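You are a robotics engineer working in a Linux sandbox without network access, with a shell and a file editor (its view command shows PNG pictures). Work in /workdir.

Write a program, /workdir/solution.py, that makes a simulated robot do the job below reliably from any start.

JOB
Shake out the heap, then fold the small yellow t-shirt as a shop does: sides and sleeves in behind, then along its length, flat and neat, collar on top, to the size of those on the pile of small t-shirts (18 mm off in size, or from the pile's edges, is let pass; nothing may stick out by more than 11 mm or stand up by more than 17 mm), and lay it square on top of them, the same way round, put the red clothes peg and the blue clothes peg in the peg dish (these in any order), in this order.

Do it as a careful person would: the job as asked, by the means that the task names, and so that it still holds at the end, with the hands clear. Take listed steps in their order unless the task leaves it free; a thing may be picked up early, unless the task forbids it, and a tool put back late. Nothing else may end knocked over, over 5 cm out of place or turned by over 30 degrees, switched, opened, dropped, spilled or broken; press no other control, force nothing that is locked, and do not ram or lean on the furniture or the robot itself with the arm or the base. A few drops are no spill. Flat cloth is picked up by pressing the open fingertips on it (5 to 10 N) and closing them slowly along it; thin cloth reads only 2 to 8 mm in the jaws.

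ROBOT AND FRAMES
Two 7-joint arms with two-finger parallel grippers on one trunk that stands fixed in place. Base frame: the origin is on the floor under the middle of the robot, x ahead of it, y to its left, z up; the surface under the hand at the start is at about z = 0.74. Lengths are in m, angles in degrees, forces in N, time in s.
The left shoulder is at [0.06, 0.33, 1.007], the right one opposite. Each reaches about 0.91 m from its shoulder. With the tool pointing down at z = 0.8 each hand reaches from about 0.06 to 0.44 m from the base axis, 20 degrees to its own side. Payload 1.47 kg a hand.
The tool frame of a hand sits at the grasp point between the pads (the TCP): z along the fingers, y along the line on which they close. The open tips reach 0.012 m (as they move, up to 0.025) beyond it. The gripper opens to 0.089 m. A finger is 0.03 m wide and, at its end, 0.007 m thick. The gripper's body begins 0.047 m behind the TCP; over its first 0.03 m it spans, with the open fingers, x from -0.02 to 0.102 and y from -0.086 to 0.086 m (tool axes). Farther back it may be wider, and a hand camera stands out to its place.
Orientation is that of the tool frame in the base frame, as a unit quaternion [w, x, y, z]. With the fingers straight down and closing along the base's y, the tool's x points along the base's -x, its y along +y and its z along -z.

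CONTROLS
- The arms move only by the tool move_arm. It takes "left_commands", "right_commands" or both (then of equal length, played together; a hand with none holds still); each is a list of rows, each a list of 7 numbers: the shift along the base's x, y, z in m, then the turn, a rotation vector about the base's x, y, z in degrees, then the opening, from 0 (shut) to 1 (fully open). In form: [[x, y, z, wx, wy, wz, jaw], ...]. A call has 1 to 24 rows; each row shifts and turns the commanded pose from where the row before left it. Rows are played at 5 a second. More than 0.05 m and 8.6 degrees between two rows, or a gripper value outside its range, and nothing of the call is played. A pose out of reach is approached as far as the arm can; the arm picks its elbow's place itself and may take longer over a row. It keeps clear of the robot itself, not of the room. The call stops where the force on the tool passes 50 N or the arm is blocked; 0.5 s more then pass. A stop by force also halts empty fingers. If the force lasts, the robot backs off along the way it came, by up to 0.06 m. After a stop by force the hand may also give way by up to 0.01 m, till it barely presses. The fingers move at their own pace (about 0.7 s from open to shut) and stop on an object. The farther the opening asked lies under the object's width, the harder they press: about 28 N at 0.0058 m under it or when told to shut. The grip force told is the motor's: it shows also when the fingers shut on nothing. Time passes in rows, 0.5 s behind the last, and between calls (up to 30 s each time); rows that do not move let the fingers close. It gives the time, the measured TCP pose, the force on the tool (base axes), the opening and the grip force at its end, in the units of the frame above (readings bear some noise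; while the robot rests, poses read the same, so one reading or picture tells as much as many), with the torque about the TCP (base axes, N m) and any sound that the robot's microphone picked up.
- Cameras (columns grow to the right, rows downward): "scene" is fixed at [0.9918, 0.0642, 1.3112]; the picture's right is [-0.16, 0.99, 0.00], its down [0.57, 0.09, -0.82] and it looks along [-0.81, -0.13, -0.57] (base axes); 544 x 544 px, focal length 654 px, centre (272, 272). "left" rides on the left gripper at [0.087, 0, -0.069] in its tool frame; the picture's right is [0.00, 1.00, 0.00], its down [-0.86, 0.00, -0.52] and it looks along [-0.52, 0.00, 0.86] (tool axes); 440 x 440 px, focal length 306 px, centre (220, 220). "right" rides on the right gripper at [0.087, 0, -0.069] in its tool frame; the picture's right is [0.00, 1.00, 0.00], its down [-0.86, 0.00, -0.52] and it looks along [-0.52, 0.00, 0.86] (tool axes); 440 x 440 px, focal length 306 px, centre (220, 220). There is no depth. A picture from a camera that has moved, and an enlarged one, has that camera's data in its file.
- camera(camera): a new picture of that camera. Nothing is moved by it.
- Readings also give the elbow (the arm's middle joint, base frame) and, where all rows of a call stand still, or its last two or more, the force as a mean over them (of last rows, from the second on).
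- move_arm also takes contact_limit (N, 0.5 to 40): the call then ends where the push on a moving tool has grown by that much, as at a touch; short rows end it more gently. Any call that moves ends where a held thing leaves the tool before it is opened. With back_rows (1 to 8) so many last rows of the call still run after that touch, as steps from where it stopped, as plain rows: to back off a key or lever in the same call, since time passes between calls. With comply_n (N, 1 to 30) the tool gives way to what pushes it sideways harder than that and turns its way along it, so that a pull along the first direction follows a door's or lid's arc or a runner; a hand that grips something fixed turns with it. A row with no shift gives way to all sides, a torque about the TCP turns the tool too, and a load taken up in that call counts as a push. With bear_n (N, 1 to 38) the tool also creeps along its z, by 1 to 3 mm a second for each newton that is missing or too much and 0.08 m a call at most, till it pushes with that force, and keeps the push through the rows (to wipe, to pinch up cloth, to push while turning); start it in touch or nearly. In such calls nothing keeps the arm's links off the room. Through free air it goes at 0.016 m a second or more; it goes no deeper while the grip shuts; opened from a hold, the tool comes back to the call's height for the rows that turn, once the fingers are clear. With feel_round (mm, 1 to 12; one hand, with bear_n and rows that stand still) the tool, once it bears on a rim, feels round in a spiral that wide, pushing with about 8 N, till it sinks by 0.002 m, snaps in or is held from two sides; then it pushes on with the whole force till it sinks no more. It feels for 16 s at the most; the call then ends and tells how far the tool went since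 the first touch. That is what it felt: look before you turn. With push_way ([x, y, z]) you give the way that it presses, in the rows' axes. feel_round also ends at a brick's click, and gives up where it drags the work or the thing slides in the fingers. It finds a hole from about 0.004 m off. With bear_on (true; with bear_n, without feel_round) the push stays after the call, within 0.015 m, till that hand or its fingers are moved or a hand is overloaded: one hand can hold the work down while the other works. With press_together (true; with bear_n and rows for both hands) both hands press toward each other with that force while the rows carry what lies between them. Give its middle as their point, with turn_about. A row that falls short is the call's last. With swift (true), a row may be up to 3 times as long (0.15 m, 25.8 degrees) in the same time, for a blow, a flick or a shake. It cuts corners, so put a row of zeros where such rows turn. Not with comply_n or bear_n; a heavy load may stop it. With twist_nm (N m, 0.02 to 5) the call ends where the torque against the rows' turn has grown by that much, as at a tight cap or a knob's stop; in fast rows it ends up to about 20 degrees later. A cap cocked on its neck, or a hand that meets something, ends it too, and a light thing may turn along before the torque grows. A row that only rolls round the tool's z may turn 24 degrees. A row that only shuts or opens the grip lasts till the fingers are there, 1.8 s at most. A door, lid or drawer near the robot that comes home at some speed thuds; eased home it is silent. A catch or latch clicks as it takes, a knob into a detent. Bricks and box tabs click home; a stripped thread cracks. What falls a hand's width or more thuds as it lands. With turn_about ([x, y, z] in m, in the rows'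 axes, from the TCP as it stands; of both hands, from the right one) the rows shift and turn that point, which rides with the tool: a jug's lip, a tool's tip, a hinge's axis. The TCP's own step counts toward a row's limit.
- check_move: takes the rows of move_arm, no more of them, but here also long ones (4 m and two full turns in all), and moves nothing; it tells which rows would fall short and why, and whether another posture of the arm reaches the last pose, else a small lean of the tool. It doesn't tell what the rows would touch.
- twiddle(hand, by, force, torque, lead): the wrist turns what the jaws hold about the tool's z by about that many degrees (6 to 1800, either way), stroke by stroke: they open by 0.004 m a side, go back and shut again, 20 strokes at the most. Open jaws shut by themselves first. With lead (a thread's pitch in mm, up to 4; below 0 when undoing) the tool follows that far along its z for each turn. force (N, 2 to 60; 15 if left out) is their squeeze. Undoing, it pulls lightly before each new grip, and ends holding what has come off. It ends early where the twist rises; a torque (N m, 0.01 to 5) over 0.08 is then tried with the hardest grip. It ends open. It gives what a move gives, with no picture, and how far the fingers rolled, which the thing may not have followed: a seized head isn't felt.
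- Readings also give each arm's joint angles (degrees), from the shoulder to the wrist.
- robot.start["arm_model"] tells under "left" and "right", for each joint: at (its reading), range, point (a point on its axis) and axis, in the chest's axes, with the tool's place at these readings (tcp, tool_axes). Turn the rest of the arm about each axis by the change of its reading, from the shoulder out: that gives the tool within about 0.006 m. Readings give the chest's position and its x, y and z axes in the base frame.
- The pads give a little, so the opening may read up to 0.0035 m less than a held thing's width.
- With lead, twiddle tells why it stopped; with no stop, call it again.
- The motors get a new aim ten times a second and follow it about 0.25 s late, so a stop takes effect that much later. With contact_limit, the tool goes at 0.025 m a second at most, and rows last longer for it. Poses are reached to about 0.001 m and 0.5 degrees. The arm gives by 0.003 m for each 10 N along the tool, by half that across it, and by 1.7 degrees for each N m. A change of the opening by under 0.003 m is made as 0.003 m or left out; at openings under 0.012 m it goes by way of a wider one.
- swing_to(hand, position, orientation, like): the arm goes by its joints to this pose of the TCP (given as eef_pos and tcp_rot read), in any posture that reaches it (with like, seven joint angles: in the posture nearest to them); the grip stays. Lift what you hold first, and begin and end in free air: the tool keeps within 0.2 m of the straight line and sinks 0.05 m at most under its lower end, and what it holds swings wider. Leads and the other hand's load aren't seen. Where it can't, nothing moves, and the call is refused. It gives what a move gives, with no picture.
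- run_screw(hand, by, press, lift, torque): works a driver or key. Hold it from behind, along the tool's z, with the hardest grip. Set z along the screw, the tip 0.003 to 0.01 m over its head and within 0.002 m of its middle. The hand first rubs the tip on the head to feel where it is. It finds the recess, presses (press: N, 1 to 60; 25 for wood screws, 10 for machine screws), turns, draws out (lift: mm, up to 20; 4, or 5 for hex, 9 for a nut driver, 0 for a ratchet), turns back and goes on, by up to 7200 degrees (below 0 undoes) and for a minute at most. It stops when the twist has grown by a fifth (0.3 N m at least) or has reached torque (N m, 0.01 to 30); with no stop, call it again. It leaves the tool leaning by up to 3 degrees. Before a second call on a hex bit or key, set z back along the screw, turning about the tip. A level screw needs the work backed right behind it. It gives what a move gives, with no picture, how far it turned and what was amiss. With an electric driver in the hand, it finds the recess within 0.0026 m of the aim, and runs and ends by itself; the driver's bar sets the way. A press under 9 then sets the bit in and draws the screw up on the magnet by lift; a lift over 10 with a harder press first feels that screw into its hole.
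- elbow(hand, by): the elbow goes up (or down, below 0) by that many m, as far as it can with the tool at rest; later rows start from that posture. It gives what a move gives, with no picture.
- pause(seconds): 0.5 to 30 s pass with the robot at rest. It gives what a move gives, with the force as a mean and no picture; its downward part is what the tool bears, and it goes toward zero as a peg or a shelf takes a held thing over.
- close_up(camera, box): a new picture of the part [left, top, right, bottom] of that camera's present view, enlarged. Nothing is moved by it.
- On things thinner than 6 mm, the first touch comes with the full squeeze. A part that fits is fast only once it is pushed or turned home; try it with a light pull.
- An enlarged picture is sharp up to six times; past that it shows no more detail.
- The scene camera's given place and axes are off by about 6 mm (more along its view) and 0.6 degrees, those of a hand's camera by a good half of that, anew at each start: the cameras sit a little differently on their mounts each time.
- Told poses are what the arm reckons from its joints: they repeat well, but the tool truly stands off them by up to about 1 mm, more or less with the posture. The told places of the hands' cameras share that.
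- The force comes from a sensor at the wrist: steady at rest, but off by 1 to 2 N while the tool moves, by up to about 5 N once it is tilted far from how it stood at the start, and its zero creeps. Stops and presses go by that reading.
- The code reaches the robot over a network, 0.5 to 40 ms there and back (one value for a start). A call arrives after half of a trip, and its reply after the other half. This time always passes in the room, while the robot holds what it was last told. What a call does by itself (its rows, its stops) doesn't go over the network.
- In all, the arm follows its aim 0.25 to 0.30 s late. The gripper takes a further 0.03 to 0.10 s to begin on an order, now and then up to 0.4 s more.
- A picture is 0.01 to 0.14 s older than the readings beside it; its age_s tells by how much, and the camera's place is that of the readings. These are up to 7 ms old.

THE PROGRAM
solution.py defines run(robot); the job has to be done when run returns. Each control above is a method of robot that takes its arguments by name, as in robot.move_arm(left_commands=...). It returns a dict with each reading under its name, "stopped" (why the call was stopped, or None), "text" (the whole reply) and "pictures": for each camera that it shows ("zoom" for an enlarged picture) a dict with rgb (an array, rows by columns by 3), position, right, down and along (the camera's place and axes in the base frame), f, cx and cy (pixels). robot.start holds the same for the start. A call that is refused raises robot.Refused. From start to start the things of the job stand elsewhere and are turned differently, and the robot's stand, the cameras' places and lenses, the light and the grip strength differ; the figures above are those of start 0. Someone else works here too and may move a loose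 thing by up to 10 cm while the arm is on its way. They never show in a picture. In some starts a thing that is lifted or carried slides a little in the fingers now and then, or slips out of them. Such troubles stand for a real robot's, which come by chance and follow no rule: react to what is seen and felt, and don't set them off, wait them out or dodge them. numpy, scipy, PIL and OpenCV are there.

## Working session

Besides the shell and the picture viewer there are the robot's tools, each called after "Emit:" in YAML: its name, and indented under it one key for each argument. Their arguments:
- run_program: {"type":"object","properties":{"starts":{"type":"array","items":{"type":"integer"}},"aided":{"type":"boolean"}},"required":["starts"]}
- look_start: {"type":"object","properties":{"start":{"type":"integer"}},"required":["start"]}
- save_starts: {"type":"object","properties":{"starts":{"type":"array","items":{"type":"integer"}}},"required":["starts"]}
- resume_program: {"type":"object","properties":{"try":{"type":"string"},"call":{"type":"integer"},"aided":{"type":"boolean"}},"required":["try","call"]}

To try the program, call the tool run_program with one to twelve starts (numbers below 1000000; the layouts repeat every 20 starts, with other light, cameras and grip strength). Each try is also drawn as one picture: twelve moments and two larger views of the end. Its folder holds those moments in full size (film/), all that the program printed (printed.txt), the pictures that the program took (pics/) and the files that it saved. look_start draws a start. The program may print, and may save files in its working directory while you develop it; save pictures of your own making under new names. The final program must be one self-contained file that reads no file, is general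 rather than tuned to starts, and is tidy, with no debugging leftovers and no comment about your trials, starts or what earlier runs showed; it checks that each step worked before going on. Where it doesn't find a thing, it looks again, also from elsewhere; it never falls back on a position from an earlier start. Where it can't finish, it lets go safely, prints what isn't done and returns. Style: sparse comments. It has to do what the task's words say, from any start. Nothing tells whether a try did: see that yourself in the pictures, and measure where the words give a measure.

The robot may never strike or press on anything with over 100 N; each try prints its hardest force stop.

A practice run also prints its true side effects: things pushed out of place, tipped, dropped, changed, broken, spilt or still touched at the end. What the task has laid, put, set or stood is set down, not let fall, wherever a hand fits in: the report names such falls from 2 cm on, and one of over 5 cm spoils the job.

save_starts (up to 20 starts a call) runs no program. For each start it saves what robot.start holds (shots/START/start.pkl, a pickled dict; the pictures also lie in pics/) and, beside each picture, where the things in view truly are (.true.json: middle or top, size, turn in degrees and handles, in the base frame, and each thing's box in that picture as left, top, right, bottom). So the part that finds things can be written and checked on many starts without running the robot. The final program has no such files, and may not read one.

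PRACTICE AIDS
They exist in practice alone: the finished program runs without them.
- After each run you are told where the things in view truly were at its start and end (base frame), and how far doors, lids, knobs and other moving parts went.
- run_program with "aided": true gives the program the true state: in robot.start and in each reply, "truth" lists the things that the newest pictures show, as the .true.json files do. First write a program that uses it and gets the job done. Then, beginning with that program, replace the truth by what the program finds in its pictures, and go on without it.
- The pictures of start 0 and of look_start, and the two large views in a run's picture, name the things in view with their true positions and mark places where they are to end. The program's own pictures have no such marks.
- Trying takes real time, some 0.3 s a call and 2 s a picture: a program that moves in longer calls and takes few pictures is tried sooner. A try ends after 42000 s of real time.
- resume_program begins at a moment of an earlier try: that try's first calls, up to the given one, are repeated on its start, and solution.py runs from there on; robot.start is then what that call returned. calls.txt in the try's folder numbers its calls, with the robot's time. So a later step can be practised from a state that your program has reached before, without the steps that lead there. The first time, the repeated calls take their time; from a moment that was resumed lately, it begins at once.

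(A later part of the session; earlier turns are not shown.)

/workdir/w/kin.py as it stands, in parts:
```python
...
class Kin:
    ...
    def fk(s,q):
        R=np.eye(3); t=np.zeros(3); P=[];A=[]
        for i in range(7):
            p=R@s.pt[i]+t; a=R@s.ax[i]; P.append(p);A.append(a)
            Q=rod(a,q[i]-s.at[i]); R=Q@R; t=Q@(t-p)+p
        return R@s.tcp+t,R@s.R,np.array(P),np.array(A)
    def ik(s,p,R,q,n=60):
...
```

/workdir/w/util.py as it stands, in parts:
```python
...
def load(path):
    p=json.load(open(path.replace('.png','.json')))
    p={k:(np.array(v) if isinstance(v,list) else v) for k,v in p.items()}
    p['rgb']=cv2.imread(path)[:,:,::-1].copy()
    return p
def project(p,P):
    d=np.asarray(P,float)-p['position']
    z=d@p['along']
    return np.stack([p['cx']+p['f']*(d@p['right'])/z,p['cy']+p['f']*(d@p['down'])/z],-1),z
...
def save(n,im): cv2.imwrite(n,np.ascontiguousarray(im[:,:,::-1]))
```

Emit:
run_program:
  starts: [0,1,5,13,2,17]
  aided: true

```text
start 0: the program ran to its end; ended at 7 s after 7 calls; force stops 0; side effects: none; picture: runs/004_start0/film.png
truly, at the start (base frame, m): small yellow t-shirt middle [0.487, -0.196, 0.776], its own corners (two of the hem, then the upper outer ends) [[0.404, -0.187, 0.742], [0.495, -0.17, 0.742], [0.505, -0.297, 0.741], [0.43, -0.122, 0.741]], the middle of its top edge [0.583, -0.26, 0.742], 17% lying open; red clothes peg middle [0.326, 0.133, 0.745], turned -81.0 degrees; peg dish top [0.506, 0.143, 0.744], turned -83.0 degrees; blue clothes peg middle [0.399, 0.149, 0.745], turned -88.0 degrees; peg dish middle [0.506, 0.143, 0.754], turned -83.0 degrees; small linen hamper middle [0.757, 0.176, 0.785], turned -62.0 degrees
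truly, at the end (base frame, m): small yellow t-shirt middle [0.487, -0.196, 0.776], its own corners (two of the hem, then the upper outer ends) [[0.404, -0.187, 0.742], [0.495, -0.17, 0.742], [0.505, -0.297, 0.741], [0.43, -0.122, 0.741]], the middle of its top edge [0.583, -0.26, 0.742], 17% lying open; red clothes peg middle [0.326, 0.133, 0.745], turned -81.0 degrees; peg dish top [0.506, 0.143, 0.744], turned -83.0 degrees; blue clothes peg middle [0.399, 0.149, 0.745], turned -88.0 degrees; peg dish middle [0.506, 0.143, 0.754], turned -83.0 degrees; small linen hamper middle [0.757, 0.176, 0.785], turned -62.0 degrees
begin 1798444900.950184 2
[2.3s/8]  l:[0.429 0.173 1.032] F[ 0.2 -0.1  0.2] w0.0888 g0.2 r:[ 0.526 -0.196  1.052] F[-0.5 -0.1 -0.1] w0.0888 g0.0 
   truth {'centre': [0.487, -0.196, 0.776], 'corners': [[0.601, -0.257, 0.742], [0.463, -0.101, 0.747], [0.379, -0.127, 0.75], [0.506, -0.309, 0.749]], 'top_z': 0.872, 'own_corners': [[0.404, -0.187, 0.742], [0.495, -0.17, 0.742], [0.505, -0.297, 0.741], [0.43, -0.122, 0.741]], 'lies_open': 0.17, 'neck': [0.583, -0.26, 0.742]}
[6.0s/25]  l:[0.429 0.173 1.032] F[ 0.2 -0.2  0. ] w0.0888 g0.1 r:[ 0.457 -0.11   1.138] F[ 0.  -0.1  0. ] w0.0888 g0.1 
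     > right hand out of reach, approached as far as the arm can: row 14 (row 14: joint 7 at its end (1 is at the shoulder); short by 0.006 m and 4.0 degrees)
   truth {'centre': [0.487, -0.196, 0.776], 'corners': [[0.601, -0.257, 0.742], [0.463, -0.101, 0.747], [0.379, -0.127, 0.75], [0.506, -0.309, 0.749]], 'top_z': 0.872, 'own_corners': [[0.404, -0.187, 0.742], [0.495, -0.17, 0.742], [0.505, -0.297, 0.741], [0.43, -0.122, 0.741]], 'lies_open': 0.17, 'neck': [0.583, -0.26, 0.742]}
[7.4s/33]  l:[0.429 0.173 1.032] F[ 0.3 -0.2  0.2] w0.0888 g0.0 r:[ 0.299 -0.1    1.15 ] F[-0.2 -0.2  0.3] w0.0888 g0.1 
   truth {'centre': [0.487, -0.196, 0.776], 'corners': [[0.601, -0.257, 0.742], [0.463, -0.101, 0.747], [0.379, -0.127, 0.75], [0.506, -0.309, 0.749]], 'top_z': 0.872, 'own_corners': [[0.404, -0.187, 0.742], [0.495, -0.17, 0.742], [0.505, -0.297, 0.741], [0.43, -0.122, 0.741]], 'lies_open': 0.17, 'neck': [0.583, -0.26, 0.742]}
end 1798444935.0880344

start 1: the program ran to its end; ended at 8 s after 7 calls; force stops 0; side effects: none; picture: runs/004_start1/film.png
truly, at the start (base frame, m): small yellow t-shirt middle [0.543, -0.314, 0.776], its own corners (two of the hem, then the upper outer ends) [[0.626, -0.323, 0.742], [0.534, -0.34, 0.742], [0.525, -0.213, 0.741], [0.6, -0.388, 0.741]], the middle of its top edge [0.447, -0.251, 0.742], 17% lying open; red clothes peg middle [0.386, 0.056, 0.745], turned -100.0 degrees; peg dish top [0.534, 0.08, 0.744], turned 175.0 degrees; blue clothes peg middle [0.436, 0.038, 0.745], turned -97.0 degrees; peg dish middle [0.534, 0.08, 0.754], turned 175.0 degrees
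truly, at the end (base frame, m): small yellow t-shirt middle [0.543, -0.314, 0.776], its own corners (two of the hem, then the upper outer ends) [[0.626, -0.323, 0.742], [0.534, -0.34, 0.742], [0.525, -0.213, 0.741], [0.6, -0.388, 0.741]], the middle of its top edge [0.447, -0.251, 0.742], 17% lying open; red clothes peg middle [0.386, 0.056, 0.745], turned -100.0 degrees; peg dish top [0.534, 0.08, 0.744], turned 175.0 degrees; blue clothes peg middle [0.436, 0.038, 0.745], turned -97.0 degrees; peg dish middle [0.534, 0.08, 0.754], turned 175.0 degrees
begin 1798444902.1878366 2
[2.6s/10]  l:[0.38  0.095 1.113] F[0.1 0.1 0.2] w0.0887 g0.0 r:[ 0.578 -0.314  1.051] F[-0.3  0.1 -0.1] w0.0887 g0.0 
     > right hand out of reach, approached as far as the arm can: row 5 (row 5: the arm is stretched; short by 0.006 m and 1.0 degrees)
   truth {'centre': [0.543, -0.314, 0.776], 'corners': [[0.651, -0.383, 0.75], [0.524, -0.201, 0.749], [0.429, -0.253, 0.742], [0.567, -0.409, 0.747]], 'top_z': 0.872, 'own_corners': [[0.626, -0.323, 0.742], [0.534, -0.34, 0.742], [0.525, -0.213, 0.741], [0.6, -0.388, 0.741]], 'lies_open': 0.17, 'neck': [0.447, -0.251, 0.742]}
[6.1s/25]  l:[0.38  0.096 1.113] F[0.1 0.1 0. ] w0.0887 g0.1 r:[ 0.467 -0.127  1.136] F[ 0.3  0.2 -0.5] w0.0887 g0.1 
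     > right hand out of reach, approached as far as the arm can: row 14 (row 14: joint 2, 7 at its end (1 is at the shoulder); short by 0.017 m and 7.0 degrees)
   truth {'centre': [0.543, -0.314, 0.776], 'corners': [[0.651, -0.383, 0.75], [0.524, -0.201, 0.749], [0.429, -0.253, 0.742], [0.567, -0.409, 0.747]], 'top_z': 0.872, 'own_corners': [[0.626, -0.323, 0.742], [0.534, -0.34, 0.742], [0.525, -0.213, 0.741], [0.6, -0.388, 0.741]], 'lies_open': 0.17, 'neck': [0.447, -0.251, 0.742]}
[8.2s/35]  l:[0.38  0.096 1.113] F[0.  0.1 0. ] w0.0887 g0.0 r:[ 0.3   -0.1    1.151] F[ 0.  -0.1 -0.6] w0.0887 g0.0 
   truth {'centre': [0.543, -0.314, 0.776], 'corners': [[0.651, -0.383, 0.75], [0.524, -0.201, 0.749], [0.429, -0.253, 0.742], [0.567, -0.409, 0.747]], 'top_z': 0.872, 'own_corners': [[0.626, -0.323, 0.742], [0.534, -0.34, 0.742], [0.525, -0.213, 0.741], [0.6, -0.388, 0.741]], 'lies_open': 0.17, 'neck': [0.447, -0.251, 0.742]}
end 1798444938.9031985

start 5: the program ran to its end; ended at 7 s after 7 calls; force stops 0; side effects: none; picture: runs/004_start5/film.png
truly, at the start (base frame, m): small yellow t-shirt middle [0.643, -0.314, 0.776], its own corners (two of the hem, then the upper outer ends) [[0.726, -0.323, 0.742], [0.634, -0.34, 0.742], [0.625, -0.213, 0.741], [0.7, -0.388, 0.741]], the middle of its top edge [0.547, -0.251, 0.742], 17% lying open; red clothes peg middle [0.467, 0.004, 0.745], turned -74.0 degrees; peg dish top [0.692, 0.014, 0.744], turned 162.0 degrees; blue clothes peg middle [0.521, 0.035, 0.745], turned -94.0 degrees
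truly, at the end (base frame, m): small yellow t-shirt middle [0.643, -0.314, 0.776], its own corners (two of the hem, then the upper outer ends) [[0.726, -0.323, 0.742], [0.634, -0.34, 0.742], [0.625, -0.213, 0.741], [0.7, -0.388, 0.741]], the middle of its top edge [0.547, -0.251, 0.742], 17% lying open; red clothes peg middle [0.467, 0.004, 0.745], turned -74.0 degrees; peg dish top [0.692, 0.014, 0.744], turned 162.0 degrees; blue clothes peg middle [0.521, 0.035, 0.745], turned -94.0 degrees
begin 1798444900.6832767 2
[2.2s/8]  l:[0.38  0.096 1.108] F[ 0.  -0.3  0.3] w0.0889 g0.0 r:[ 0.605 -0.295  1.054] F[ 0.4  0.5 -0.6] w0.0889 g0.0 
     > right hand out of reach, approached as far as the arm can: row 6 (row 6: the arm is stretched; short by 0.038 m and 4.0 degrees)
   truth {'centre': [0.643, -0.314, 0.776], 'corners': [[0.751, -0.383, 0.75], [0.624, -0.201, 0.749], [0.529, -0.253, 0.742], [0.667, -0.409, 0.747]], 'top_z': 0.872, 'own_corners': [[0.726, -0.323, 0.742], [0.634, -0.34, 0.742], [0.625, -0.213, 0.741], [0.7, -0.388, 0.741]], 'lies_open': 0.17, 'neck': [0.547, -0.251, 0.742]}
[5.5s/22]  l:[0.381 0.097 1.108] F[ 0.1  0.1 -0.2] w0.0889 g0.0 r:[ 0.472 -0.128  1.136] F[ 0.  -0.4 -1.2] w0.0889 g0.0 
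     > right hand out of reach, approached as far as the arm can: row 13 (row 13: joint 2, 7 at its end (1 is at the shoulder); short by 0.018 m and 7.0 degrees)
   truth {'centre': [0.643, -0.314, 0.776], 'corners': [[0.751, -0.383, 0.75], [0.624, -0.201, 0.749], [0.529, -0.253, 0.742], [0.667, -0.409, 0.747]], 'top_z': 0.872, 'own_corners': [[0.726, -0.323, 0.742], [0.634, -0.34, 0.742], [0.625, -0.213, 0.741], [0.7, -0.388, 0.741]], 'lies_open': 0.17, 'neck': [0.547, -0.251, 0.742]}
[7.0s/30]  l:[0.38  0.096 1.108] F[-0.2 -0.3  0.4] w0.0889 g0.0 r:[ 0.298 -0.099  1.15 ] F[-0.4 -0.4 -0.9] w0.0889 g0.1 
   truth {'centre': [0.643, -0.314, 0.776], 'corners': [[0.751, -0.383, 0.75], [0.624, -0.201, 0.749], [0.529, -0.253, 0.742], [0.667, -0.409, 0.747]], 'top_z': 0.872, 'own_corners': [[0.726, -0.323, 0.742], [0.634, -0.34, 0.742], [0.625, -0.213, 0.741], [0.7, -0.388, 0.741]], 'lies_open': 0.17, 'neck': [0.547, -0.251, 0.742]}
end 1798444931.9995418

start 13: the program ran to its end; ended at 7 s after 7 calls; force stops 0; side effects: none; picture: runs/004_start13/film.png
truly, at the start (base frame, m): small yellow t-shirt middle [0.443, -0.314, 0.776], its own corners (two of the hem, then the upper outer ends) [[0.526, -0.323, 0.742], [0.434, -0.34, 0.742], [0.425, -0.213, 0.741], [0.5, -0.388, 0.741]], the middle of its top edge [0.347, -0.251, 0.742], 17% lying open; red clothes peg middle [0.258, 0.057, 0.745], turned -111.0 degrees; peg dish top [0.445, 0.044, 0.744], turned -105.0 degrees; blue clothes peg middle [0.352, 0.038, 0.745], turned -92.0 degrees; peg dish middle [0.445, 0.044, 0.754], turned -105.0 degrees; small linen hamper middle [0.696, 0.065, 0.785], turned -77.0 degrees
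truly, at the end (base frame, m): small yellow t-shirt middle [0.443, -0.314, 0.776], its own corners (two of the hem, then the upper outer ends) [[0.526, -0.323, 0.742], [0.434, -0.34, 0.742], [0.425, -0.213, 0.741], [0.5, -0.388, 0.741]], the middle of its top edge [0.347, -0.251, 0.742], 17% lying open; red clothes peg middle [0.258, 0.057, 0.745], turned -111.0 degrees; peg dish top [0.445, 0.044, 0.744], turned -105.0 degrees; blue clothes peg middle [0.352, 0.038, 0.745], turned -92.0 degrees; peg dish middle [0.445, 0.044, 0.754], turned -105.0 degrees; small linen hamper middle [0.696, 0.065, 0.785], turned -77.0 degrees
begin 1798444901.1281924 2
[1.6s/6]  l:[0.502 0.079 1.051] F[-0.1  0.2 -0.1] w0.0887 g0.1 r:[ 0.483 -0.314  1.051] F[-0.1 -0.5 -0.1] w0.0887 g0.0 
   truth {'centre': [0.443, -0.314, 0.776], 'corners': [[0.551, -0.383, 0.75], [0.424, -0.201, 0.749], [0.329, -0.253, 0.742], [0.467, -0.409, 0.747]], 'top_z': 0.872, 'own_corners': [[0.526, -0.323, 0.742], [0.434, -0.34, 0.742], [0.425, -0.213, 0.741], [0.5, -0.388, 0.741]], 'lies_open': 0.17, 'neck': [0.347, -0.251, 0.742]}
[5.1s/22]  l:[0.502 0.079 1.051] F[ 0.2 -0.1 -0.2] w0.0887 g0.0 r:[ 0.453 -0.12   1.138] F[ 0.1 -0.1 -0.4] w0.0887 g0.1 
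     > right hand out of reach, approached as far as the arm can: row 14 (row 14: joint 2, 7 at its end (1 is at the shoulder); short by 0.009 m and 4.0 degrees)
   truth {'centre': [0.443, -0.314, 0.776], 'corners': [[0.551, -0.383, 0.75], [0.424, -0.201, 0.749], [0.329, -0.253, 0.742], [0.467, -0.409, 0.747]], 'top_z': 0.872, 'own_corners': [[0.526, -0.323, 0.742], [0.434, -0.34, 0.742], [0.425, -0.213, 0.741], [0.5, -0.388, 0.741]], 'lies_open': 0.17, 'neck': [0.347, -0.251, 0.742]}
[6.6s/29]  l:[0.502 0.078 1.051] F[-0.2  0.   0.1] w0.0887 g0.0 r:[ 0.299 -0.101  1.15 ] F[-0.6 -0.3 -0.1] w0.0887 g0.1 
   truth {'centre': [0.443, -0.314, 0.776], 'corners': [[0.551, -0.383, 0.75], [0.424, -0.201, 0.749], [0.329, -0.253, 0.742], [0.467, -0.409, 0.747]], 'top_z': 0.872, 'own_corners': [[0.526, -0.323, 0.742], [0.434, -0.34, 0.742], [0.425, -0.213, 0.741], [0.5, -0.388, 0.741]], 'lies_open': 0.17, 'neck': [0.347, -0.251, 0.742]}
end 1798444931.1691294

start 2: the program ran to its end; ended at 8 s after 7 calls; force stops 0; side effects: none; picture: runs/004_start2/film.png
truly, at the start (base frame, m): small yellow t-shirt middle [0.437, -0.296, 0.776], its own corners (two of the hem, then the upper outer ends) [[0.354, -0.287, 0.742], [0.445, -0.27, 0.742], [0.455, -0.398, 0.741], [0.38, -0.223, 0.741]], the middle of its top edge [0.533, -0.36, 0.742], 17% lying open; red clothes peg middle [0.264, 0.023, 0.745], turned -83.0 degrees; peg dish top [0.474, 0.031, 0.744], turned -93.0 degrees; blue clothes peg middle [0.327, 0.051, 0.745], turned -86.0 degrees; peg dish middle [0.474, 0.031, 0.754], turned -93.0 degrees; small folded green t-shirt middle [0.421, -0.639, 0.771], turned -100.0 degrees; small folded blue t-shirt middle [0.418, -0.654, 0.75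], turned -102.0 degrees; small linen hamper middle [0.7, 0.077, 0.785], turned -84.0 degrees
truly, at the end (base frame, m): small yellow t-shirt middle [0.437, -0.296, 0.776], its own corners (two of the hem, then the upper outer ends) [[0.354, -0.287, 0.742], [0.445, -0.27, 0.742], [0.455, -0.398, 0.741], [0.38, -0.223, 0.741]], the middle of its top edge [0.533, -0.36, 0.742], 17% lying open; red clothes peg middle [0.264, 0.023, 0.745], turned -83.0 degrees; peg dish top [0.474, 0.031, 0.744], turned -93.0 degrees; blue clothes peg middle [0.327, 0.051, 0.745], turned -86.0 degrees; peg dish middle [0.474, 0.031, 0.754], turned -93.0 degrees; small linen hamper middle [0.7, 0.077, 0.785], turned -84.0 degrees
begin 1798444900.4503922 2
[1.4s/5]  l:[0.39 0.03 1.06] F[-0.2 -0.1  0. ] w0.0888 g0.1 r:[ 0.477 -0.296  1.05 ] F[-0.1  0.3  0.4] w0.0888 g0.1 
   truth {'centre': [0.437, -0.296, 0.776], 'corners': [[0.551, -0.357, 0.742], [0.413, -0.201, 0.747], [0.329, -0.227, 0.75], [0.456, -0.409, 0.749]], 'top_z': 0.872, 'own_corners': [[0.354, -0.287, 0.742], [0.445, -0.27, 0.742], [0.455, -0.398, 0.741], [0.38, -0.223, 0.741]], 'lies_open': 0.17, 'neck': [0.533, -0.36, 0.742]}
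[5.7s/23]  l:[0.39  0.029 1.06 ] F[ 0.  -0.1 -0.1] w0.0888 g0.1 r:[ 0.452 -0.12   1.139] F[-0.2 -0.3  0. ] w0.0888 g0.0 
     > right hand out of reach, approached as far as the arm can: row 14 (row 14: joint 2, 7 at its end (1 is at the shoulder); short by 0.007 m and 4.0 degrees)
   truth {'centre': [0.437, -0.296, 0.776], 'corners': [[0.551, -0.357, 0.742], [0.413, -0.201, 0.747], [0.329, -0.227, 0.75], [0.456, -0.409, 0.749]], 'top_z': 0.872, 'own_corners': [[0.354, -0.287, 0.742], [0.445, -0.27, 0.742], [0.455, -0.398, 0.741], [0.38, -0.223, 0.741]], 'lies_open': 0.17, 'neck': [0.533, -0.36, 0.742]}
[7.8s/32]  l:[0.39  0.029 1.06 ] F[ 0.  -0.1  0.2] w0.0888 g0.1 r:[ 0.301 -0.1    1.149] F[ 0.  -0.1  0. ] w0.0888 g0.1 
   truth {'centre': [0.437, -0.296, 0.776], 'corners': [[0.551, -0.357, 0.742], [0.413, -0.201, 0.747], [0.329, -0.227, 0.75], [0.456, -0.409, 0.749]], 'top_z': 0.872, 'own_corners': [[0.354, -0.287, 0.742], [0.445, -0.27, 0.742], [0.455, -0.398, 0.741], [0.38, -0.223, 0.741]], 'lies_open': 0.17, 'neck': [0.533, -0.36, 0.742]}
end 1798444934.0357594

start 17: the program ran to its end; ended at 8 s after 7 calls; force stops 0; side effects: none; picture: runs/004_start17/film.png
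truly, at the start (base frame, m): small yellow t-shirt middle [0.437, -0.196, 0.776], its own corners (two of the hem, then the upper outer ends) [[0.354, -0.187, 0.742], [0.445, -0.17, 0.742], [0.455, -0.298, 0.741], [0.38, -0.123, 0.741]], the middle of its top edge [0.533, -0.26, 0.742], 17% lying open; red clothes peg middle [0.286, 0.111, 0.745], turned -90.0 degrees; peg dish top [0.486, 0.14, 0.744], turned -115.0 degrees; blue clothes peg middle [0.32, 0.121, 0.745], turned -93.0 degrees; peg dish middle [0.486, 0.14, 0.754], turned -115.0 degrees; small linen hamper middle [0.701, 0.149, 0.785], turned -71.0 degrees
truly, at the end (base frame, m): small yellow t-shirt middle [0.437, -0.196, 0.776], its own corners (two of the hem, then the upper outer ends) [[0.354, -0.187, 0.742], [0.445, -0.17, 0.742], [0.455, -0.298, 0.741], [0.38, -0.123, 0.741]], the middle of its top edge [0.533, -0.26, 0.742], 17% lying open; red clothes peg middle [0.286, 0.111, 0.745], turned -90.0 degrees; peg dish top [0.486, 0.14, 0.744], turned -115.0 degrees; blue clothes peg middle [0.32, 0.121, 0.745], turned -93.0 degrees; peg dish middle [0.486, 0.14, 0.754], turned -115.0 degrees; small linen hamper middle [0.701, 0.149, 0.785], turned -71.0 degrees
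begin 1798444892.7227597 2
[1.6s/7]  l:[0.438 0.151 1.012] F[-0.1 -0.3  0. ] w0.0888 g0.0 r:[ 0.477 -0.196  1.05 ] F[ 0.1  1.3 -0.1] w0.0888 g0.1 
   truth {'centre': [0.437, -0.196, 0.776], 'corners': [[0.551, -0.257, 0.742], [0.413, -0.101, 0.747], [0.329, -0.127, 0.75], [0.456, -0.309, 0.749]], 'top_z': 0.872, 'own_corners': [[0.354, -0.187, 0.742], [0.445, -0.17, 0.742], [0.455, -0.298, 0.741], [0.38, -0.123, 0.741]], 'lies_open': 0.17, 'neck': [0.533, -0.26, 0.742]}
[6.1s/25]  l:[0.438 0.151 1.012] F[0.1 0.  0.1] w0.0888 g0.0 r:[ 0.451 -0.11   1.142] F[-0.4 -0.3  0.7] w0.0888 g0.0 
     > right hand out of reach, approached as far as the arm can: row 14 (row 14: joint 3, 7 at its end (1 is at the shoulder); short by 0.004 m and 3.0 degrees)
   truth {'centre': [0.437, -0.196, 0.776], 'corners': [[0.551, -0.257, 0.742], [0.413, -0.101, 0.747], [0.329, -0.127, 0.75], [0.456, -0.309, 0.749]], 'top_z': 0.872, 'own_corners': [[0.354, -0.187, 0.742], [0.445, -0.17, 0.742], [0.455, -0.298, 0.741], [0.38, -0.123, 0.741]], 'lies_open': 0.17, 'neck': [0.533, -0.26, 0.742]}
[8.3s/35]  l:[0.438 0.151 1.012] F[ 0.1  0.  -0.1] w0.0888 g0.1 r:[ 0.3   -0.099  1.15 ] F[-0.3 -0.4  1.2] w0.0888 g0.0 
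   truth {'centre': [0.437, -0.196, 0.776], 'corners': [[0.551, -0.257, 0.742], [0.413, -0.101, 0.747], [0.329, -0.127, 0.75], [0.456, -0.309, 0.749]], 'top_z': 0.872, 'own_corners': [[0.354, -0.187, 0.742], [0.445, -0.17, 0.742], [0.455, -0.298, 0.741], [0.38, -0.123, 0.741]], 'lies_open': 0.17, 'neck': [0.533, -0.26, 0.742]}
end 1798444929.4957068
```

```bash
cd /workdir; ls runs/004_start0/pics; python3 -c "
import sys; sys.path.insert(0,'w')
from util import *
fs=sorted(glob.glob('runs/004_start0/pics/00[1-9]*.png'))
p=load(fs[1]); im=p['rgb']; print(im.shape,p['f'])
s=900/im.shape[0]
im=cv2.resize(im,(900,900),interpolation=cv2.INTER_CUBIC)
pts=[[0.404, -0.187, 0.742], [0.495, -0.17, 0.742], [0.505, -0.297, 0.741], [0.43, -0.122, 0.741],[0.583, -0.26, 0.742]]
for n,q in zip(['H1','H2','S1','S2','N'],pts):
    uv=project(p,q)[0]*s; cv2.circle(im,tuple(int(x) for x in uv),4,(255,0,255),-1); cv2.putText(im,n,tuple(int(x) for x in uv+5),0,0.6,(255,0,255),2)
r=np.vstack([cv2.resize(load(f)['rgb'],(450,450)) for f in fs[2:4]])
fs=sorted(glob.glob('runs/004_start13/pics/00[1-9]*.png'))
r2=np.vstack([cv2.resize(load(f)['rgb'],(450,450)) for f in fs[2:4]])
save('w/a.png',np.hstack([im,r,r2]))
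"
```

```text
000_left.json
000_left.png
000_right.json
000_right.png
000_scene.json
000_scene.png
002_right.json
002_right.png
003_zoom.json
003_zoom.png
006_right.json
006_right.png
008_right.json
008_right.png
(440, 440, 3) 611.8
```

View /workdir/w/a.png

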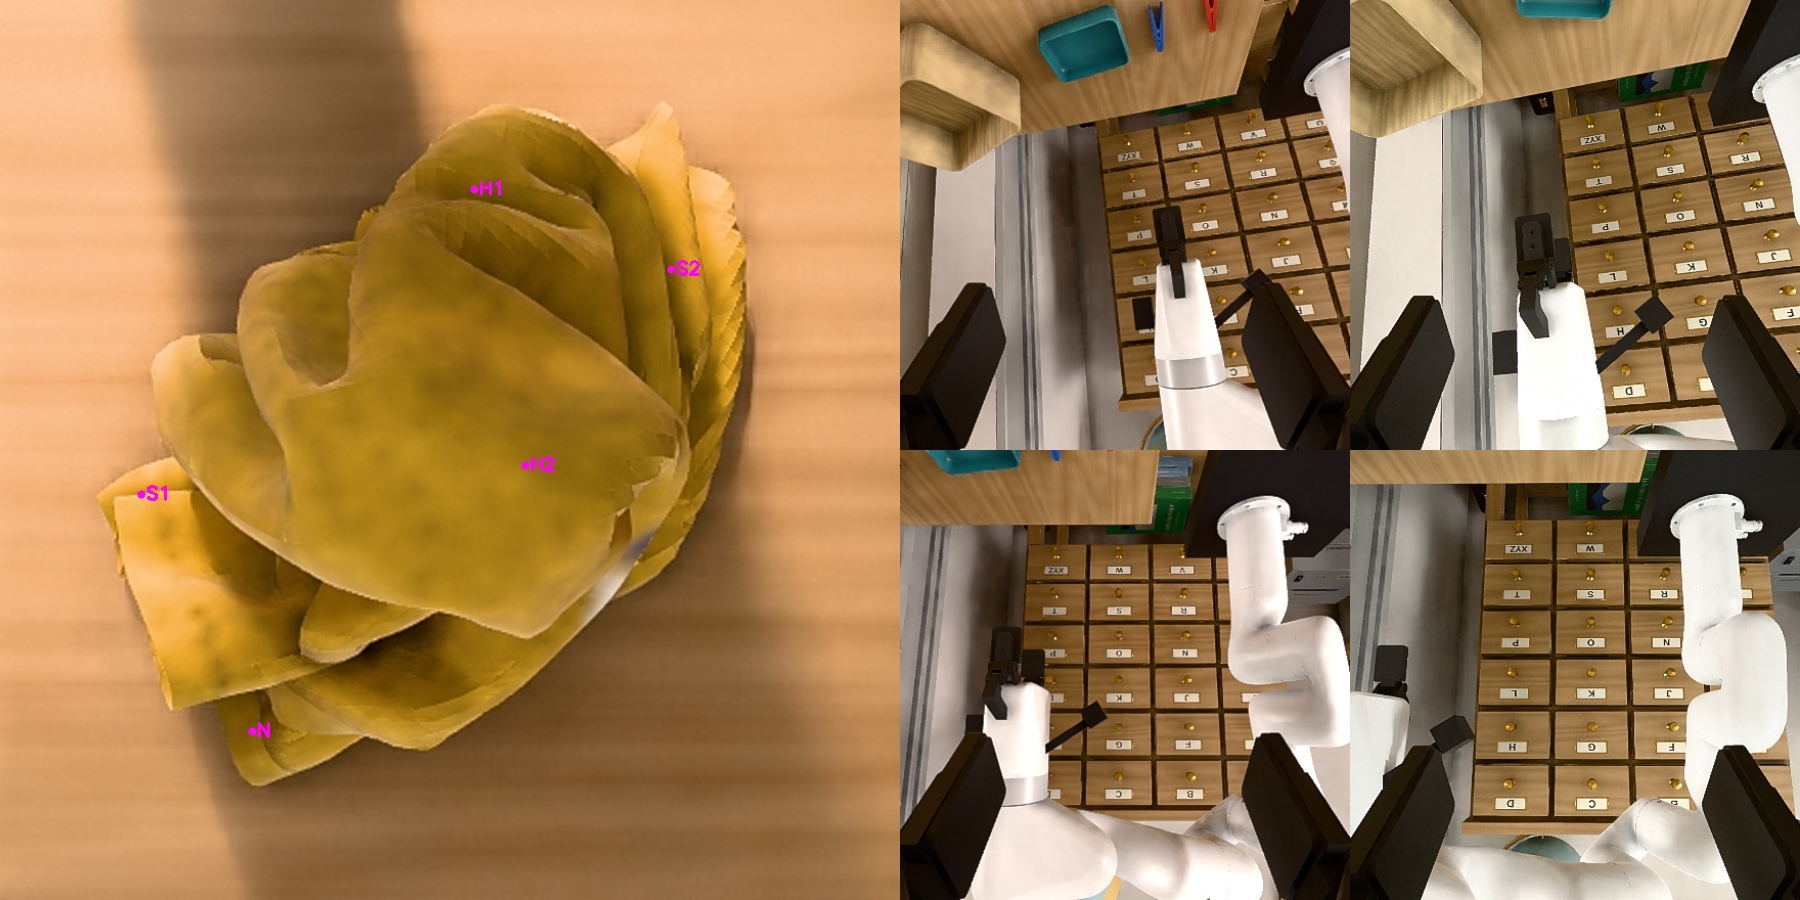

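```bash
cd /workdir; python3 -c "
import sys; sys.path.insert(0,'w')
from util import *
np.set_printoptions(precision=3,suppress=True)
def ray(p,u,v):
    d=p['along']+p['right']*(u-p['cx'])/p['f']+p['down']*(v-p['cy'])/p['f']; return p['position'],d/np.linalg.norm(d)
def tri(rs):
    A=sum(np.eye(3)-np.outer(d,d) for o,d in rs); b=sum((np.eye(3)-np.outer(d,d))@o for o,d in rs); return np.linalg.solve(A,b)
k=440/450
a=load('runs/004_start0/pics/006_right.png'); b=load('runs/004_start0/pics/008_right.png')
for n,p,q in (('XYZ',(1128,141),(1069,553)),('W',(1189,131),(1120,553)),('C',(1215,367),(1119,777))):
    print(n,tri([ray(a,(p[0]-900)*k,p[1]*k),ray(b,(q[0]-900)*k,(q[1]-450)*k)]))
a=load('runs/004_start13/pics/006_right.png'); b=load('runs/004_start13/pics/008_right.png')
for n,p,q in (('XYZ',(1598,120),(1519,533)),('W',(1667,106),(1590,533)),('D',(1629,370),(1511,783))):
    print(n,tri([ray(a,(p[0]-1350)*k,p[1]*k),ray(b,(q[0]-1350)*k,(q[1]-450)*k)]))
"
```

```text
XYZ [0.51  0.871 0.489]
W [0.315 0.602 0.65 ]
C [0.325 0.925 1.318]
XYZ [0.425 0.413 0.712]
W [0.271 0.398 0.72 ]
D [0.437 0.472 1.252]
```

```bash
cd /workdir; cat > w/tri.py <<'EOF'
import sys; sys.path.insert(0,'w')
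from util import *
np.set_printoptions(precision=3,suppress=True)
def ray(p,u,v):
    d=p['along']+p['right']*(u-p['cx'])/p['f']+p['down']*(v-p['cy'])/p['f']; return p['position'],d/np.linalg.norm(d)
def tri(rs):
    A=sum(np.eye(3)-np.outer(d,d) for o,d in rs); b=sum((np.eye(3)-np.outer(d,d))@o for o,d in rs); return np.linalg.solve(A,b)
for s in (0,13,5):
    fs=sorted(glob.glob(f'runs/004_start{s}/pics/00[4-9]*right.png'))[-2:]
    a,b=map(load,fs)
    sift=cv2.SIFT_create()
    ka,da=sift.detectAndCompute(cv2.resize(a['rgb'],None,fx=2,fy=2),None); kb,db=sift.detectAndCompute(cv2.resize(b['rgb'],None,fx=2,fy=2),None)
    P=[]
    for m,n in cv2.BFMatcher().knnMatch(da,db,k=2):
        if m.distance<0.7*n.distance:
            u=np.array(ka[m.queryIdx].pt)/2; v=np.array(kb[m.trainIdx].pt)/2
            X=tri([ray(a,*u),ray(b,*v)])
            if np.linalg.norm(project(a,X)[0]-u)<1.5 and 0.35<X[1]<2: P.append(X)
    P=np.array(P); print(s,len(P),'y pct',np.percentile(P[:,1],[5,25,50,75,95]),'x',np.percentile(P[:,0],[2,50,98]),'z',np.percentile(P[:,2],[2,50,98]))
EOF
python3 w/tri.py
```

```text
0 54 y pct [0.549 0.618 0.622 0.623 0.636] x [0.098 0.303 0.51 ] z [0.655 0.812 1.301]
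13 86 y pct [0.492 0.505 0.508 0.512 0.561] x [0.075 0.273 0.493] z [0.503 0.839 1.343]
5 20 y pct [0.491 0.5   0.504 0.509 0.511] x [0.122 0.314 0.671] z [0.653 0.808 0.952]
```

```bash
cd /workdir; cat > w/lib1.py <<'EOF'
import numpy as np, time, cv2
from scipy.spatial.transform import Rotation as Rot
np.set_printoptions(precision=3, suppress=True, linewidth=170)
HANDS = ('left', 'right')
SH = {'left': np.array([0.06, 0.33, 1.007]), 'right': np.array([0.06, -0.33, 1.007])}
Z = 0.74
LOG = open('log.txt', 'w')
def say(*a): print(*a, file=LOG, flush=True)
def unit(v): return np.asarray(v, float) / (np.linalg.norm(v) + 1e-12)
def way(a): return np.array([np.cos(np.radians(a)), np.sin(np.radians(a))])
def ang(v): return np.degrees(np.arctan2(v[1], v[0]))
def wrap(a, p=360): return (a + p / 2) % p - p / 2
def P(xy, z): return np.array([xy[0], xy[1], z])
def ori(head, lean=0.):
    e = P(way(head), 0); up = np.array([0, 0, 1.]); s, c = np.sin(np.radians(lean)), np.cos(np.radians(lean))
    x, z = c * e + s * up, s * e - c * up
    return Rot.from_matrix(np.column_stack([x, np.cross(z, x), z]))
def azim(h, p): return ang(np.asarray(p)[:2] - SH[h][:2])
def wrist(h, p, R):
    z = R.apply([0, 0, 1]); f = np.asarray(p) - 0.247 * z - SH[h]
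    return np.linalg.norm(f - 0.076 * unit(f - (f @ z) * z))
def lean_for(h, p, head, least=0, lim=0.615):
    for l in range(least, 91, 3):
        if wrist(h, p, ori(head, l)) < lim: return l
    return min(range(least, 91, 3), key=lambda l: wrist(h, p, ori(head, l)))
def auto(h, p, head=None, least=0):
    head = azim(h, p) if head is None else head
    return ori(head, lean_for(h, p, head, least))
def tip(w): return np.sqrt(0.055 ** 2 - (w / 2 - 0.0089) ** 2) - 0.030

class Bot:
    def __init__(s, robot):
        s.robot = robot
        s.r = robot.start
        s.jaw = {h: (1. if s.r[h + '_width'] > 0.02 else 0.) for h in HANDS}
        s.t0 = time.time(); s.n = 0
        s.truth = s.r.get('truth')
    def pos(s, h): return np.array(s.r[h + '_eef_pos'])
    def rot(s, h): return Rot.from_quat(np.roll(s.r[h + '_tcp_rot'], -1))
    def log(s, tag='', hs=HANDS):
        r = s.r; s.n += 1
        say(f"#{s.n} [{r['time_s']:.1f}s/{time.time()-s.t0:.0f}] {tag}", *[f"{h[0]}:{s.pos(h)} F{np.array(r[h+'_force'])} w{r[h+'_width']} J{np.round(r[h+'_joint angles']).astype(int)} E{np.round(r[h+'_elbow'],2)}" for h in hs], r['stopped'] or '')
        for l in r['text'].split('\n'):
            k = l.split(':')[0]
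            if not (k.startswith(('left_', 'right_', 'chest', 'time_s', 'truth')) or 'allow a turn' in k): say('     >', l[:300])
    def rows(s, rows, tag='', **kw):
        n = len(next(iter(rows.values())))
        for i in range(0, n, 24):
            s.r = s.robot.move_arm(**{h + '_commands': [[float(x) for x in r] for r in v[i:i + 24]] for h, v in rows.items()}, **kw)
            s.log(tag, list(rows))
            if s.r['stopped']: break
        for h, v in rows.items(): s.jaw[h] = float(v[-1][6])
        return s.r
    def move(s, step=0.049, turn=8.4, tag='', **kw):
        paths = {h: kw.pop(h) for h in HANDS if h in kw}
        paths = {h: (v if isinstance(v, list) else [v]) for h, v in paths.items()}
        cur = {h: (s.pos(h), s.rot(h), s.jaw[h]) for h in paths}
        rows = {h: [] for h in paths}
        for i in range(len(next(iter(paths.values())))):
            seg = {}; n = 1
            for h in paths:
                w = tuple(paths[h][i]) + (None,) * 3
                p, R, j = [c if x is None else x for x, c in zip(w, cur[h])]
                p = np.array(p, float)
                d = p - cur[h][0]; rv = (R * cur[h][1].inv()).as_rotvec(degrees=True)
                n = max(n, int(np.ceil(np.linalg.norm(d) / step - 1e-6)), int(np.ceil(np.linalg.norm(rv) / turn - 1e-6)))
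                seg[h] = (d, rv, cur[h][2], j); cur[h] = (p, R, j)
            for h, (d, rv, j0, j1) in seg.items():
                rows[h] += [[*(d / n), *(rv / n), j0 + (j1 - j0) * (k + 1) / n] for k in range(n)]
        return s.rows(rows, tag, **kw)
    def fast(s, **kw): return s.move(step=0.10, turn=17, swift=True, **kw)
    def grip(s, h, j, n=1, **kw):
        hs = [h] if isinstance(h, str) else h
        return s.rows({h: [[0.0002 * (-1) ** k, 0, 0, 0, 0, 0, s.jaw[h] + (j - s.jaw[h]) * min(1, (k + 1) / n)] for k in range(n + 1)] for h in hs}, 'grip', **kw)
    def swing(s, h, p, R, like):
        s.r = s.robot.swing_to(hand=h, position=[float(x) for x in p], orientation=[float(x) for x in np.roll(R.as_quat(), 1)], like=[float(x) for x in like])
        s.log('swing', [h])
    def look(s, cam):
        r = s.robot.camera(camera=cam); s.n += 1
        say(f'#{s.n} look', cam)
        if r.get('truth'):
            for t in r['truth']:
                if 'yellow' in t['name']:
                    s.truth = r['truth']
                    say('   truth', {k: v for k, v in t.items() if k not in ('name', 'box', 'corners')})
        return r['pictures'][cam]
    def shirt(s):
        return next(t for t in s.truth if 'yellow' in t['name'])
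    def pinch(s, targets, w=0.05, force=7, n=4):
        down = {}
        for h, (xy, head) in targets.items():
            l = lean_for(h, P(xy, Z + 0.02), head, lim=0.63); R = ori(head, l)
            z = R.apply([0, 0, 1])
            p = P(xy, Z + 0.015 * np.sin(np.radians(l)) + 0.004) - tip(w) * z
            down[h] = (p, R)
        s.fast(tag='over', **{h: (p + [0, 0, 0.10], R, w / 0.089) for h, (p, R) in down.items()})
        s.move(tag='down', **{h: [(p + [0, 0, 0.01], R), (p, R)] for h, (p, R) in down.items()})
        for h in targets: s.grip(h, 0, n, bear_n=force)
EOF
cat > w/e3.py <<'EOF'
VAR = {0.3613: ('S', 0), 0.3702: ('S', 90), 0.3523: ('S', 0), 0.4097: ('S', 90), 0.4376: ('N', 0), 0.3558: ('N', 90)}
def run(robot):
    b = Bot(robot)
    what, turn = VAR[b.r['right_eef_pos'][0]]
    say(what, turn)
    t = b.shirt(); c = np.array(t['centre'][:2])
    yc = c[1] + 0.03; x0 = c[0] - 0.25
    pr = np.array([x0 + 0.15, yc - 0.05, 1.25]); pl = np.array([x0 + 0.2, 0.12, 1.15])
    b.swing('right', pr, ori(0, 35), [10, 10, 0, 80, 0, 100, 0])
    b.swing('left', pl, ori(-30, 35), [30, 10, 0, 80, 0, 100, 0])
    b.look('right'); b.look('left')
    q = np.array(t['own_corners'][2][:2] if what == 'S' else t['neck'][:2])
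    if what == 'S':
        n = np.array(t['neck'][:2]); q = q + 0.015 * unit(n - q)
    out = ang(q - c)
    head = azim('right', q); head += wrap(out + turn - head, 180)
    b.pinch({'right': (q, head)})
    b.look('scene')
    top = np.array([x0 + 0.22, yc - 0.05, 1.42])
    b.move(tag='lift', right=[(b.pos('right') + [0, 0, 0.1],)])
    b.fast(tag='lift', right=[(top, auto('right', top))])
    z = [0] * 7
    b.rows({'right': [[0, 0, -0.13, 0, 0, 0, 0], z, [0, 0, 0.13, 0, 0, 0, 0], z] * 2}, 'shake', swift=True)
    b.look('left'); b.look('scene')
    t = b.shirt(); oc = np.array(t['own_corners']); k = int(np.argmin(oc[:, 2])); L = top[2] - oc[k, 2]
    say('hang', L, k)
    tail = np.array([x0 + 0.12, yc + 0.14]); d = way(-50)
    a = P(tail, Z + L - 0.01); e = P(tail + 0.36 * d, Z + L - 0.33)
    b.move(tag='tail', right=[(a, auto('right', a)), (e, auto('right', e))])
    b.look('left'); b.look('scene')
    t = b.shirt(); q = np.array(t['own_corners'][k][:2]); u = unit(b.pos('right')[:2] - q)
    head = azim('left', q); head += wrap(ang(u) + turn - head, 180)
    b.pinch({'left': (q + 0.015 * u, head)})
    b.look('left')
    b.move(tag='lift', left=[(b.pos('left') + [0, 0, 0.1],)])
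    mid = np.array([x0 + 0.3, yc]); d = way(-70); span = L - 0.06
    def both(m, z, sp): 
        l, r = P(m - d * sp / 2, z), P(m + d * sp / 2, z)
        return (l, auto('left', l)), (r, auto('right', r))
    l, r = both(mid, 1.2, span)
    b.move(tag='both', left=l, right=r)
    for i in range(3):
        span += 0.015
        l, r = both(mid, 1.2, span)
        b.move(tag='stretch', left=l, right=r)
        if abs(b.r['left_force'][1] - b.r['right_force'][1]) > 5: break
    b.look('scene'); b.look('left')
    n = way(20)
    w = [both(mid + 0.08 * n, 1.08, span), both(mid - 0.17 * n, 0.79, span)]
    b.move(tag='lay', left=[x[0] for x in w], right=[x[1] for x in w])
    b.grip(HANDS, 0.6, 1)
    b.fast(tag='up', left=[(b.pos('left') + [0, 0, 0.1],), (pl, ori(-30, 35), 1)], right=[(b.pos('right') + [0, 0, 0.1],), (pr, ori(0, 35), 1)])
    b.look('right'); b.look('scene')
    b.r = robot.pause(seconds=2); b.log('pause')
    b.r = robot.pause(seconds=2); b.log('pause')
EOF
cat w/lib1.py w/e3.py > solution.py
cat > w/mock.py <<'EOF'
import sys, pickle, json, numpy as np
sys.path.insert(0,'/workdir/w')
from kin import Kin
from scipy.spatial.transform import Rotation as Rot
class Refused(Exception): pass
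class Mock:
    Refused=Refused
    def __init__(s,i):
        s.start=pickle.load(open(f'/workdir/shots/{i}/start.pkl','rb'))
        s.start['truth']=json.load(open(f'/workdir/shots/{i}/pics/000_right.true.json'))['things']
        s.k={h:Kin(s.start['arm_model'][h]) for h in ('left','right')}
        s.q={h:s.k[h].at.copy() for h in s.k}; s.t=0; s.w={h:0.089 for h in s.k}
    def reply(s,text=''):
        r=dict(s.start); r['text']=text; r['time_s']=s.t
        for h in s.k:
            p,R,Pt,_=s.k[h].fk(s.q[h])
            r[h+'_eef_pos']=list(p); r[h+'_tcp_rot']=list(np.roll(Rot.from_matrix(R).as_quat(),1))
            r[h+'_joint angles']=list(np.degrees(s.q[h])); r[h+'_elbow']=list(Pt[3]); r[h+'_width']=round(s.w[h],4)
        return r
    def move_arm(s,left_commands=None,right_commands=None,swift=False,**kw):
        text=''
        if left_commands and right_commands: assert len(left_commands)==len(right_commands)
        for h,rows in (('left',left_commands),('right',right_commands)):
            if not rows: continue
            assert 1<=len(rows)<=24; n=len(rows)
            p,R,_,_=s.k[h].fk(s.q[h])
            for i,r in enumerate(rows):
                m=3 if swift else 1
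                assert np.linalg.norm(r[:3])<=0.05*m and np.linalg.norm(r[3:6])<=8.6*m and 0<=r[6]<=1,r
                p=p+r[:3]; R=Rot.from_rotvec(r[3:6],degrees=True).as_matrix()@R
                s.q[h],e=s.k[h].ik(p,R,s.q[h]); s.w[h]=max(0.004,r[6]*0.089)
                if e>0.004: text+=f'{h} short row {i} {e:.3f}; '
        s.t+=0.2*n+0.5
        return s.reply(text)
    def swing_to(s,hand,position,orientation,like=None):
        q,e=s.k[hand].ik(np.array(position),Rot.from_quat(np.roll(orientation,-1)).as_matrix(),np.radians(like),200)
        s.q[hand]=q; s.t+=3
        return s.reply(f'swing err {e:.4f}' if e>0.002 else '')
    def camera(s,camera): return s.reply()
    def close_up(s,camera,box): r=s.reply(); r['pictures']={'zoom':r['pictures'][camera]}; return r
    def pause(s,seconds): s.t+=seconds; return s.reply()
if __name__=='__main__':
    import os; os.chdir('/tmp'); sys.path.insert(0,'/workdir')
    import solution
    solution.run(Mock(int(sys.argv[1])))
EOF
python3 w/mock.py 1 && grep -v truth /tmp/log.txt | grep -v '> $' | cut -c1-250
```

```text
S 90
#1 [3.0s/0] swing r:[ 0.443 -0.334  1.25 ] F[0. 0. 0.] w0.089 J[  6 -39  -4 118  -4  66   3] E[-0.08 -0.35  1.27] 
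#2 [6.0s/0] swing l:[0.493 0.12  1.15 ] F[0. 0. 0.] w0.089 J[ 28 -24  -3 125   2  45  -6] E[-0.    0.37  1.3 ] 
#3 look right
#4 look left
#5 [7.5s/0] over r:[ 0.511 -0.22   0.867] F[0. 0. 0.] w0.05 J[ 14   7   0 127   0  47  -5] E[ 0.14 -0.31  1.29] 
#6 [8.6s/0] down r:[ 0.511 -0.22   0.767] F[0. 0. 0.] w0.05 J[ 14  19   0 130   0  31  -5] E[ 0.2  -0.3   1.27] 
#7 [10.1s/0] grip r:[ 0.511 -0.22   0.767] F[0. 0. 0.] w0.004 J[ 14  19   0 130   0  31  -5] E[ 0.2  -0.3   1.27] 
#8 look scene
#9 [11.2s/0] lift r:[ 0.511 -0.22   0.867] F[0. 0. 0.] w0.004 J[ 14   7   0 127   0  47  -5] E[ 0.14 -0.31  1.29] 
#10 [12.9s/0] lift r:[ 0.513 -0.334  1.42 ] F[0. 0. 0.] w0.004 J[  8 -10  -6  65  -2  86   1] E[ 0.06 -0.34  1.3 ] 
#11 [15.0s/0] shake r:[ 0.513 -0.334  1.42 ] F[0. 0. 0.] w0.004 J[  8 -10  -6  65  -2  86   1] E[ 0.06 -0.34  1.3 ] 
#12 look left
#13 look scene
hang 0.6789999999999999 2
#14 [18.5s/0] tail r:[ 0.644 -0.42   1.089] F[0. 0. 0.] w0.004 J[  0  26 -13  62   6  92  -3] E[ 0.24 -0.34  1.25] 
#15 look left
#16 look scene
#17 [20.0s/0] over l:[ 0.523 -0.231  0.871] F[0. 0. 0.] w0.05 J[ 54  69  19  29 -45  85  96] E[0.22 0.08 1.06] 
#18 [21.1s/0] down l:[ 0.524 -0.231  0.771] F[0. 0. 0.] w0.05 J[ 52  74  19  37 -47  75 102] E[0.23 0.09 1.04] 
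#19 [22.6s/0] grip l:[ 0.524 -0.231  0.771] F[0. 0. 0.] w0.004 J[ 52  74  19  37 -47  75 102] E[0.23 0.09 1.04] 
#20 look left
#21 [23.7s/0] lift l:[ 0.523 -0.231  0.871] F[0. 0. 0.] w0.004 J[ 54  70  19  29 -45  85  96] E[0.22 0.08 1.06] 
#22 [26.0s/0] both l:[0.487 0.007 1.2  ] F[0. 0. 0.] w0.004 J[  5  17  44  62 -13  99   7] E[0.18 0.28 1.28] r:[ 0.699 -0.575  1.2  ] F[0. 0. 0.] w0.004 J[ -8  21 -18  66   9  61  -4] E[ 0.21 -0.37  1.26] 
#23 [26.7s/0] stretch l:[0.485 0.014 1.2  ] F[0. 0. 0.] w0.004 J[  4  16  44  64 -12  98   7] E[0.17 0.29 1.28] r:[ 0.701 -0.582  1.2  ] F[0. 0. 0.] w0.004 J[ -9  22 -18  64   9  62  -4] E[ 0.21 -0.37  1.26] 
#24 [27.4s/0] stretch l:[0.482 0.021 1.2  ] F[0. 0. 0.] w0.004 J[  2  14  44  66 -10  98   6] E[0.17 0.29 1.28] r:[ 0.704 -0.589  1.2  ] F[0. 0. 0.] w0.004 J[ -9  24 -19  62  10  63  -4] E[ 0.22 -0.37  1.26] 
#25 [28.1s/0] stretch l:[0.479 0.028 1.2  ] F[0. 0. 0.] w0.004 J[  3  16  44  63 -12 102   7] E[0.18 0.29 1.28] r:[ 0.707 -0.596  1.2  ] F[0. 0. 0.] w0.004 J[ -9  22 -19  66  10  57  -5] E[ 0.21 -0.37  1.26] 
#26 look scene
#27 look left
#28 [30.8s/0] lay l:[ 0.32 -0.03  0.79] F[0. 0. 0.] w0.004 J[  8  18  45 133 -23  36  16] E[0.18 0.27 1.27] r:[ 0.547 -0.654  0.79 ] F[0. 0. 0.] w0.004 J[-17  36 -19  99  15  47 -10] E[ 0.26 -0.41  1.21] 
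#29 [31.7s/0] grip l:[ 0.32 -0.03  0.79] F[0. 0. 0.] w0.0534 J[  8  18  45 133 -23  36  16] E[0.18 0.27 1.27] r:[ 0.547 -0.654  0.79 ] F[0. 0. 0.] w0.0534 J[-17  36 -19  99  15  47 -10] E[ 0.26 -0.41  1.21] 
#30 [33.4s/0] up l:[0.493 0.12  1.15 ] F[0. 0. 0.] w0.089 J[-10 -28  28 124  26  49 -23] E[-0.03  0.29  1.29] r:[ 0.443 -0.334  1.25 ] F[0. 0. 0.] w0.089 J[  5 -39  -3 118  -3  66   2] E[-0.08 -0.34  1.27] 
#31 look right
#32 look scene
#33 [35.4s/0] pause l:[0.493 0.12  1.15 ] F[0. 0. 0.] w0.089 J[-10 -28  28 124  26  49 -23] E[-0.03  0.29  1.29] r:[ 0.443 -0.334  1.25 ] F[0. 0. 0.] w0.089 J[  5 -39  -3 118  -3  66   2] E[-0.08 -0.34  1.27] 
#34 [37.4s/0] pause l:[0.493 0.12  1.15 ] F[0. 0. 0.] w0.089 J[-10 -28  28 124  26  49 -23] E[-0.03  0.29  1.29] r:[ 0.443 -0.334  1.25 ] F[0. 0. 0.] w0.089 J[  5 -39  -3 118  -3  66   2] E[-0.08 -0.34  1.27] 
```

```bash
cd /workdir; python3 - <<'EOF'
s=open('w/e3.py').read()
s=s.replace("mid = np.array([x0 + 0.3, yc]); d = way(-70); span = L - 0.06","mid = np.array([x0 + 0.24, yc - 0.10]); d = way(-45); span = L - 0.07")
s=s.replace("n = way(20)","n = way(50)").replace("both(mid + 0.08 * n, 1.08, span), both(mid - 0.17 * n, 0.79, span)","both(mid, 1.03, span), both(mid + 0.18 * n, 0.80, span)")
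s=s.replace("if abs(b.r['left_force'][1] - b.r['right_force'][1]) > 5: break","if (np.array(b.r['left_force']) - b.r['right_force'])[:2] @ d > 4: break").replace("range(3):\n        span","range(4):\n        span")
s=s.replace("0.4097: ('S', 90)","0.471: ('S', 90)")
open('w/e3.py','w').write(s)
EOF
cat w/lib1.py w/e3.py > solution.py; for i in 0 1 10 4 14 8; do python3 w/mock.py $i && grep -c "short" /tmp/log.txt; done
```

```text
0
0
0
0
0
0
```

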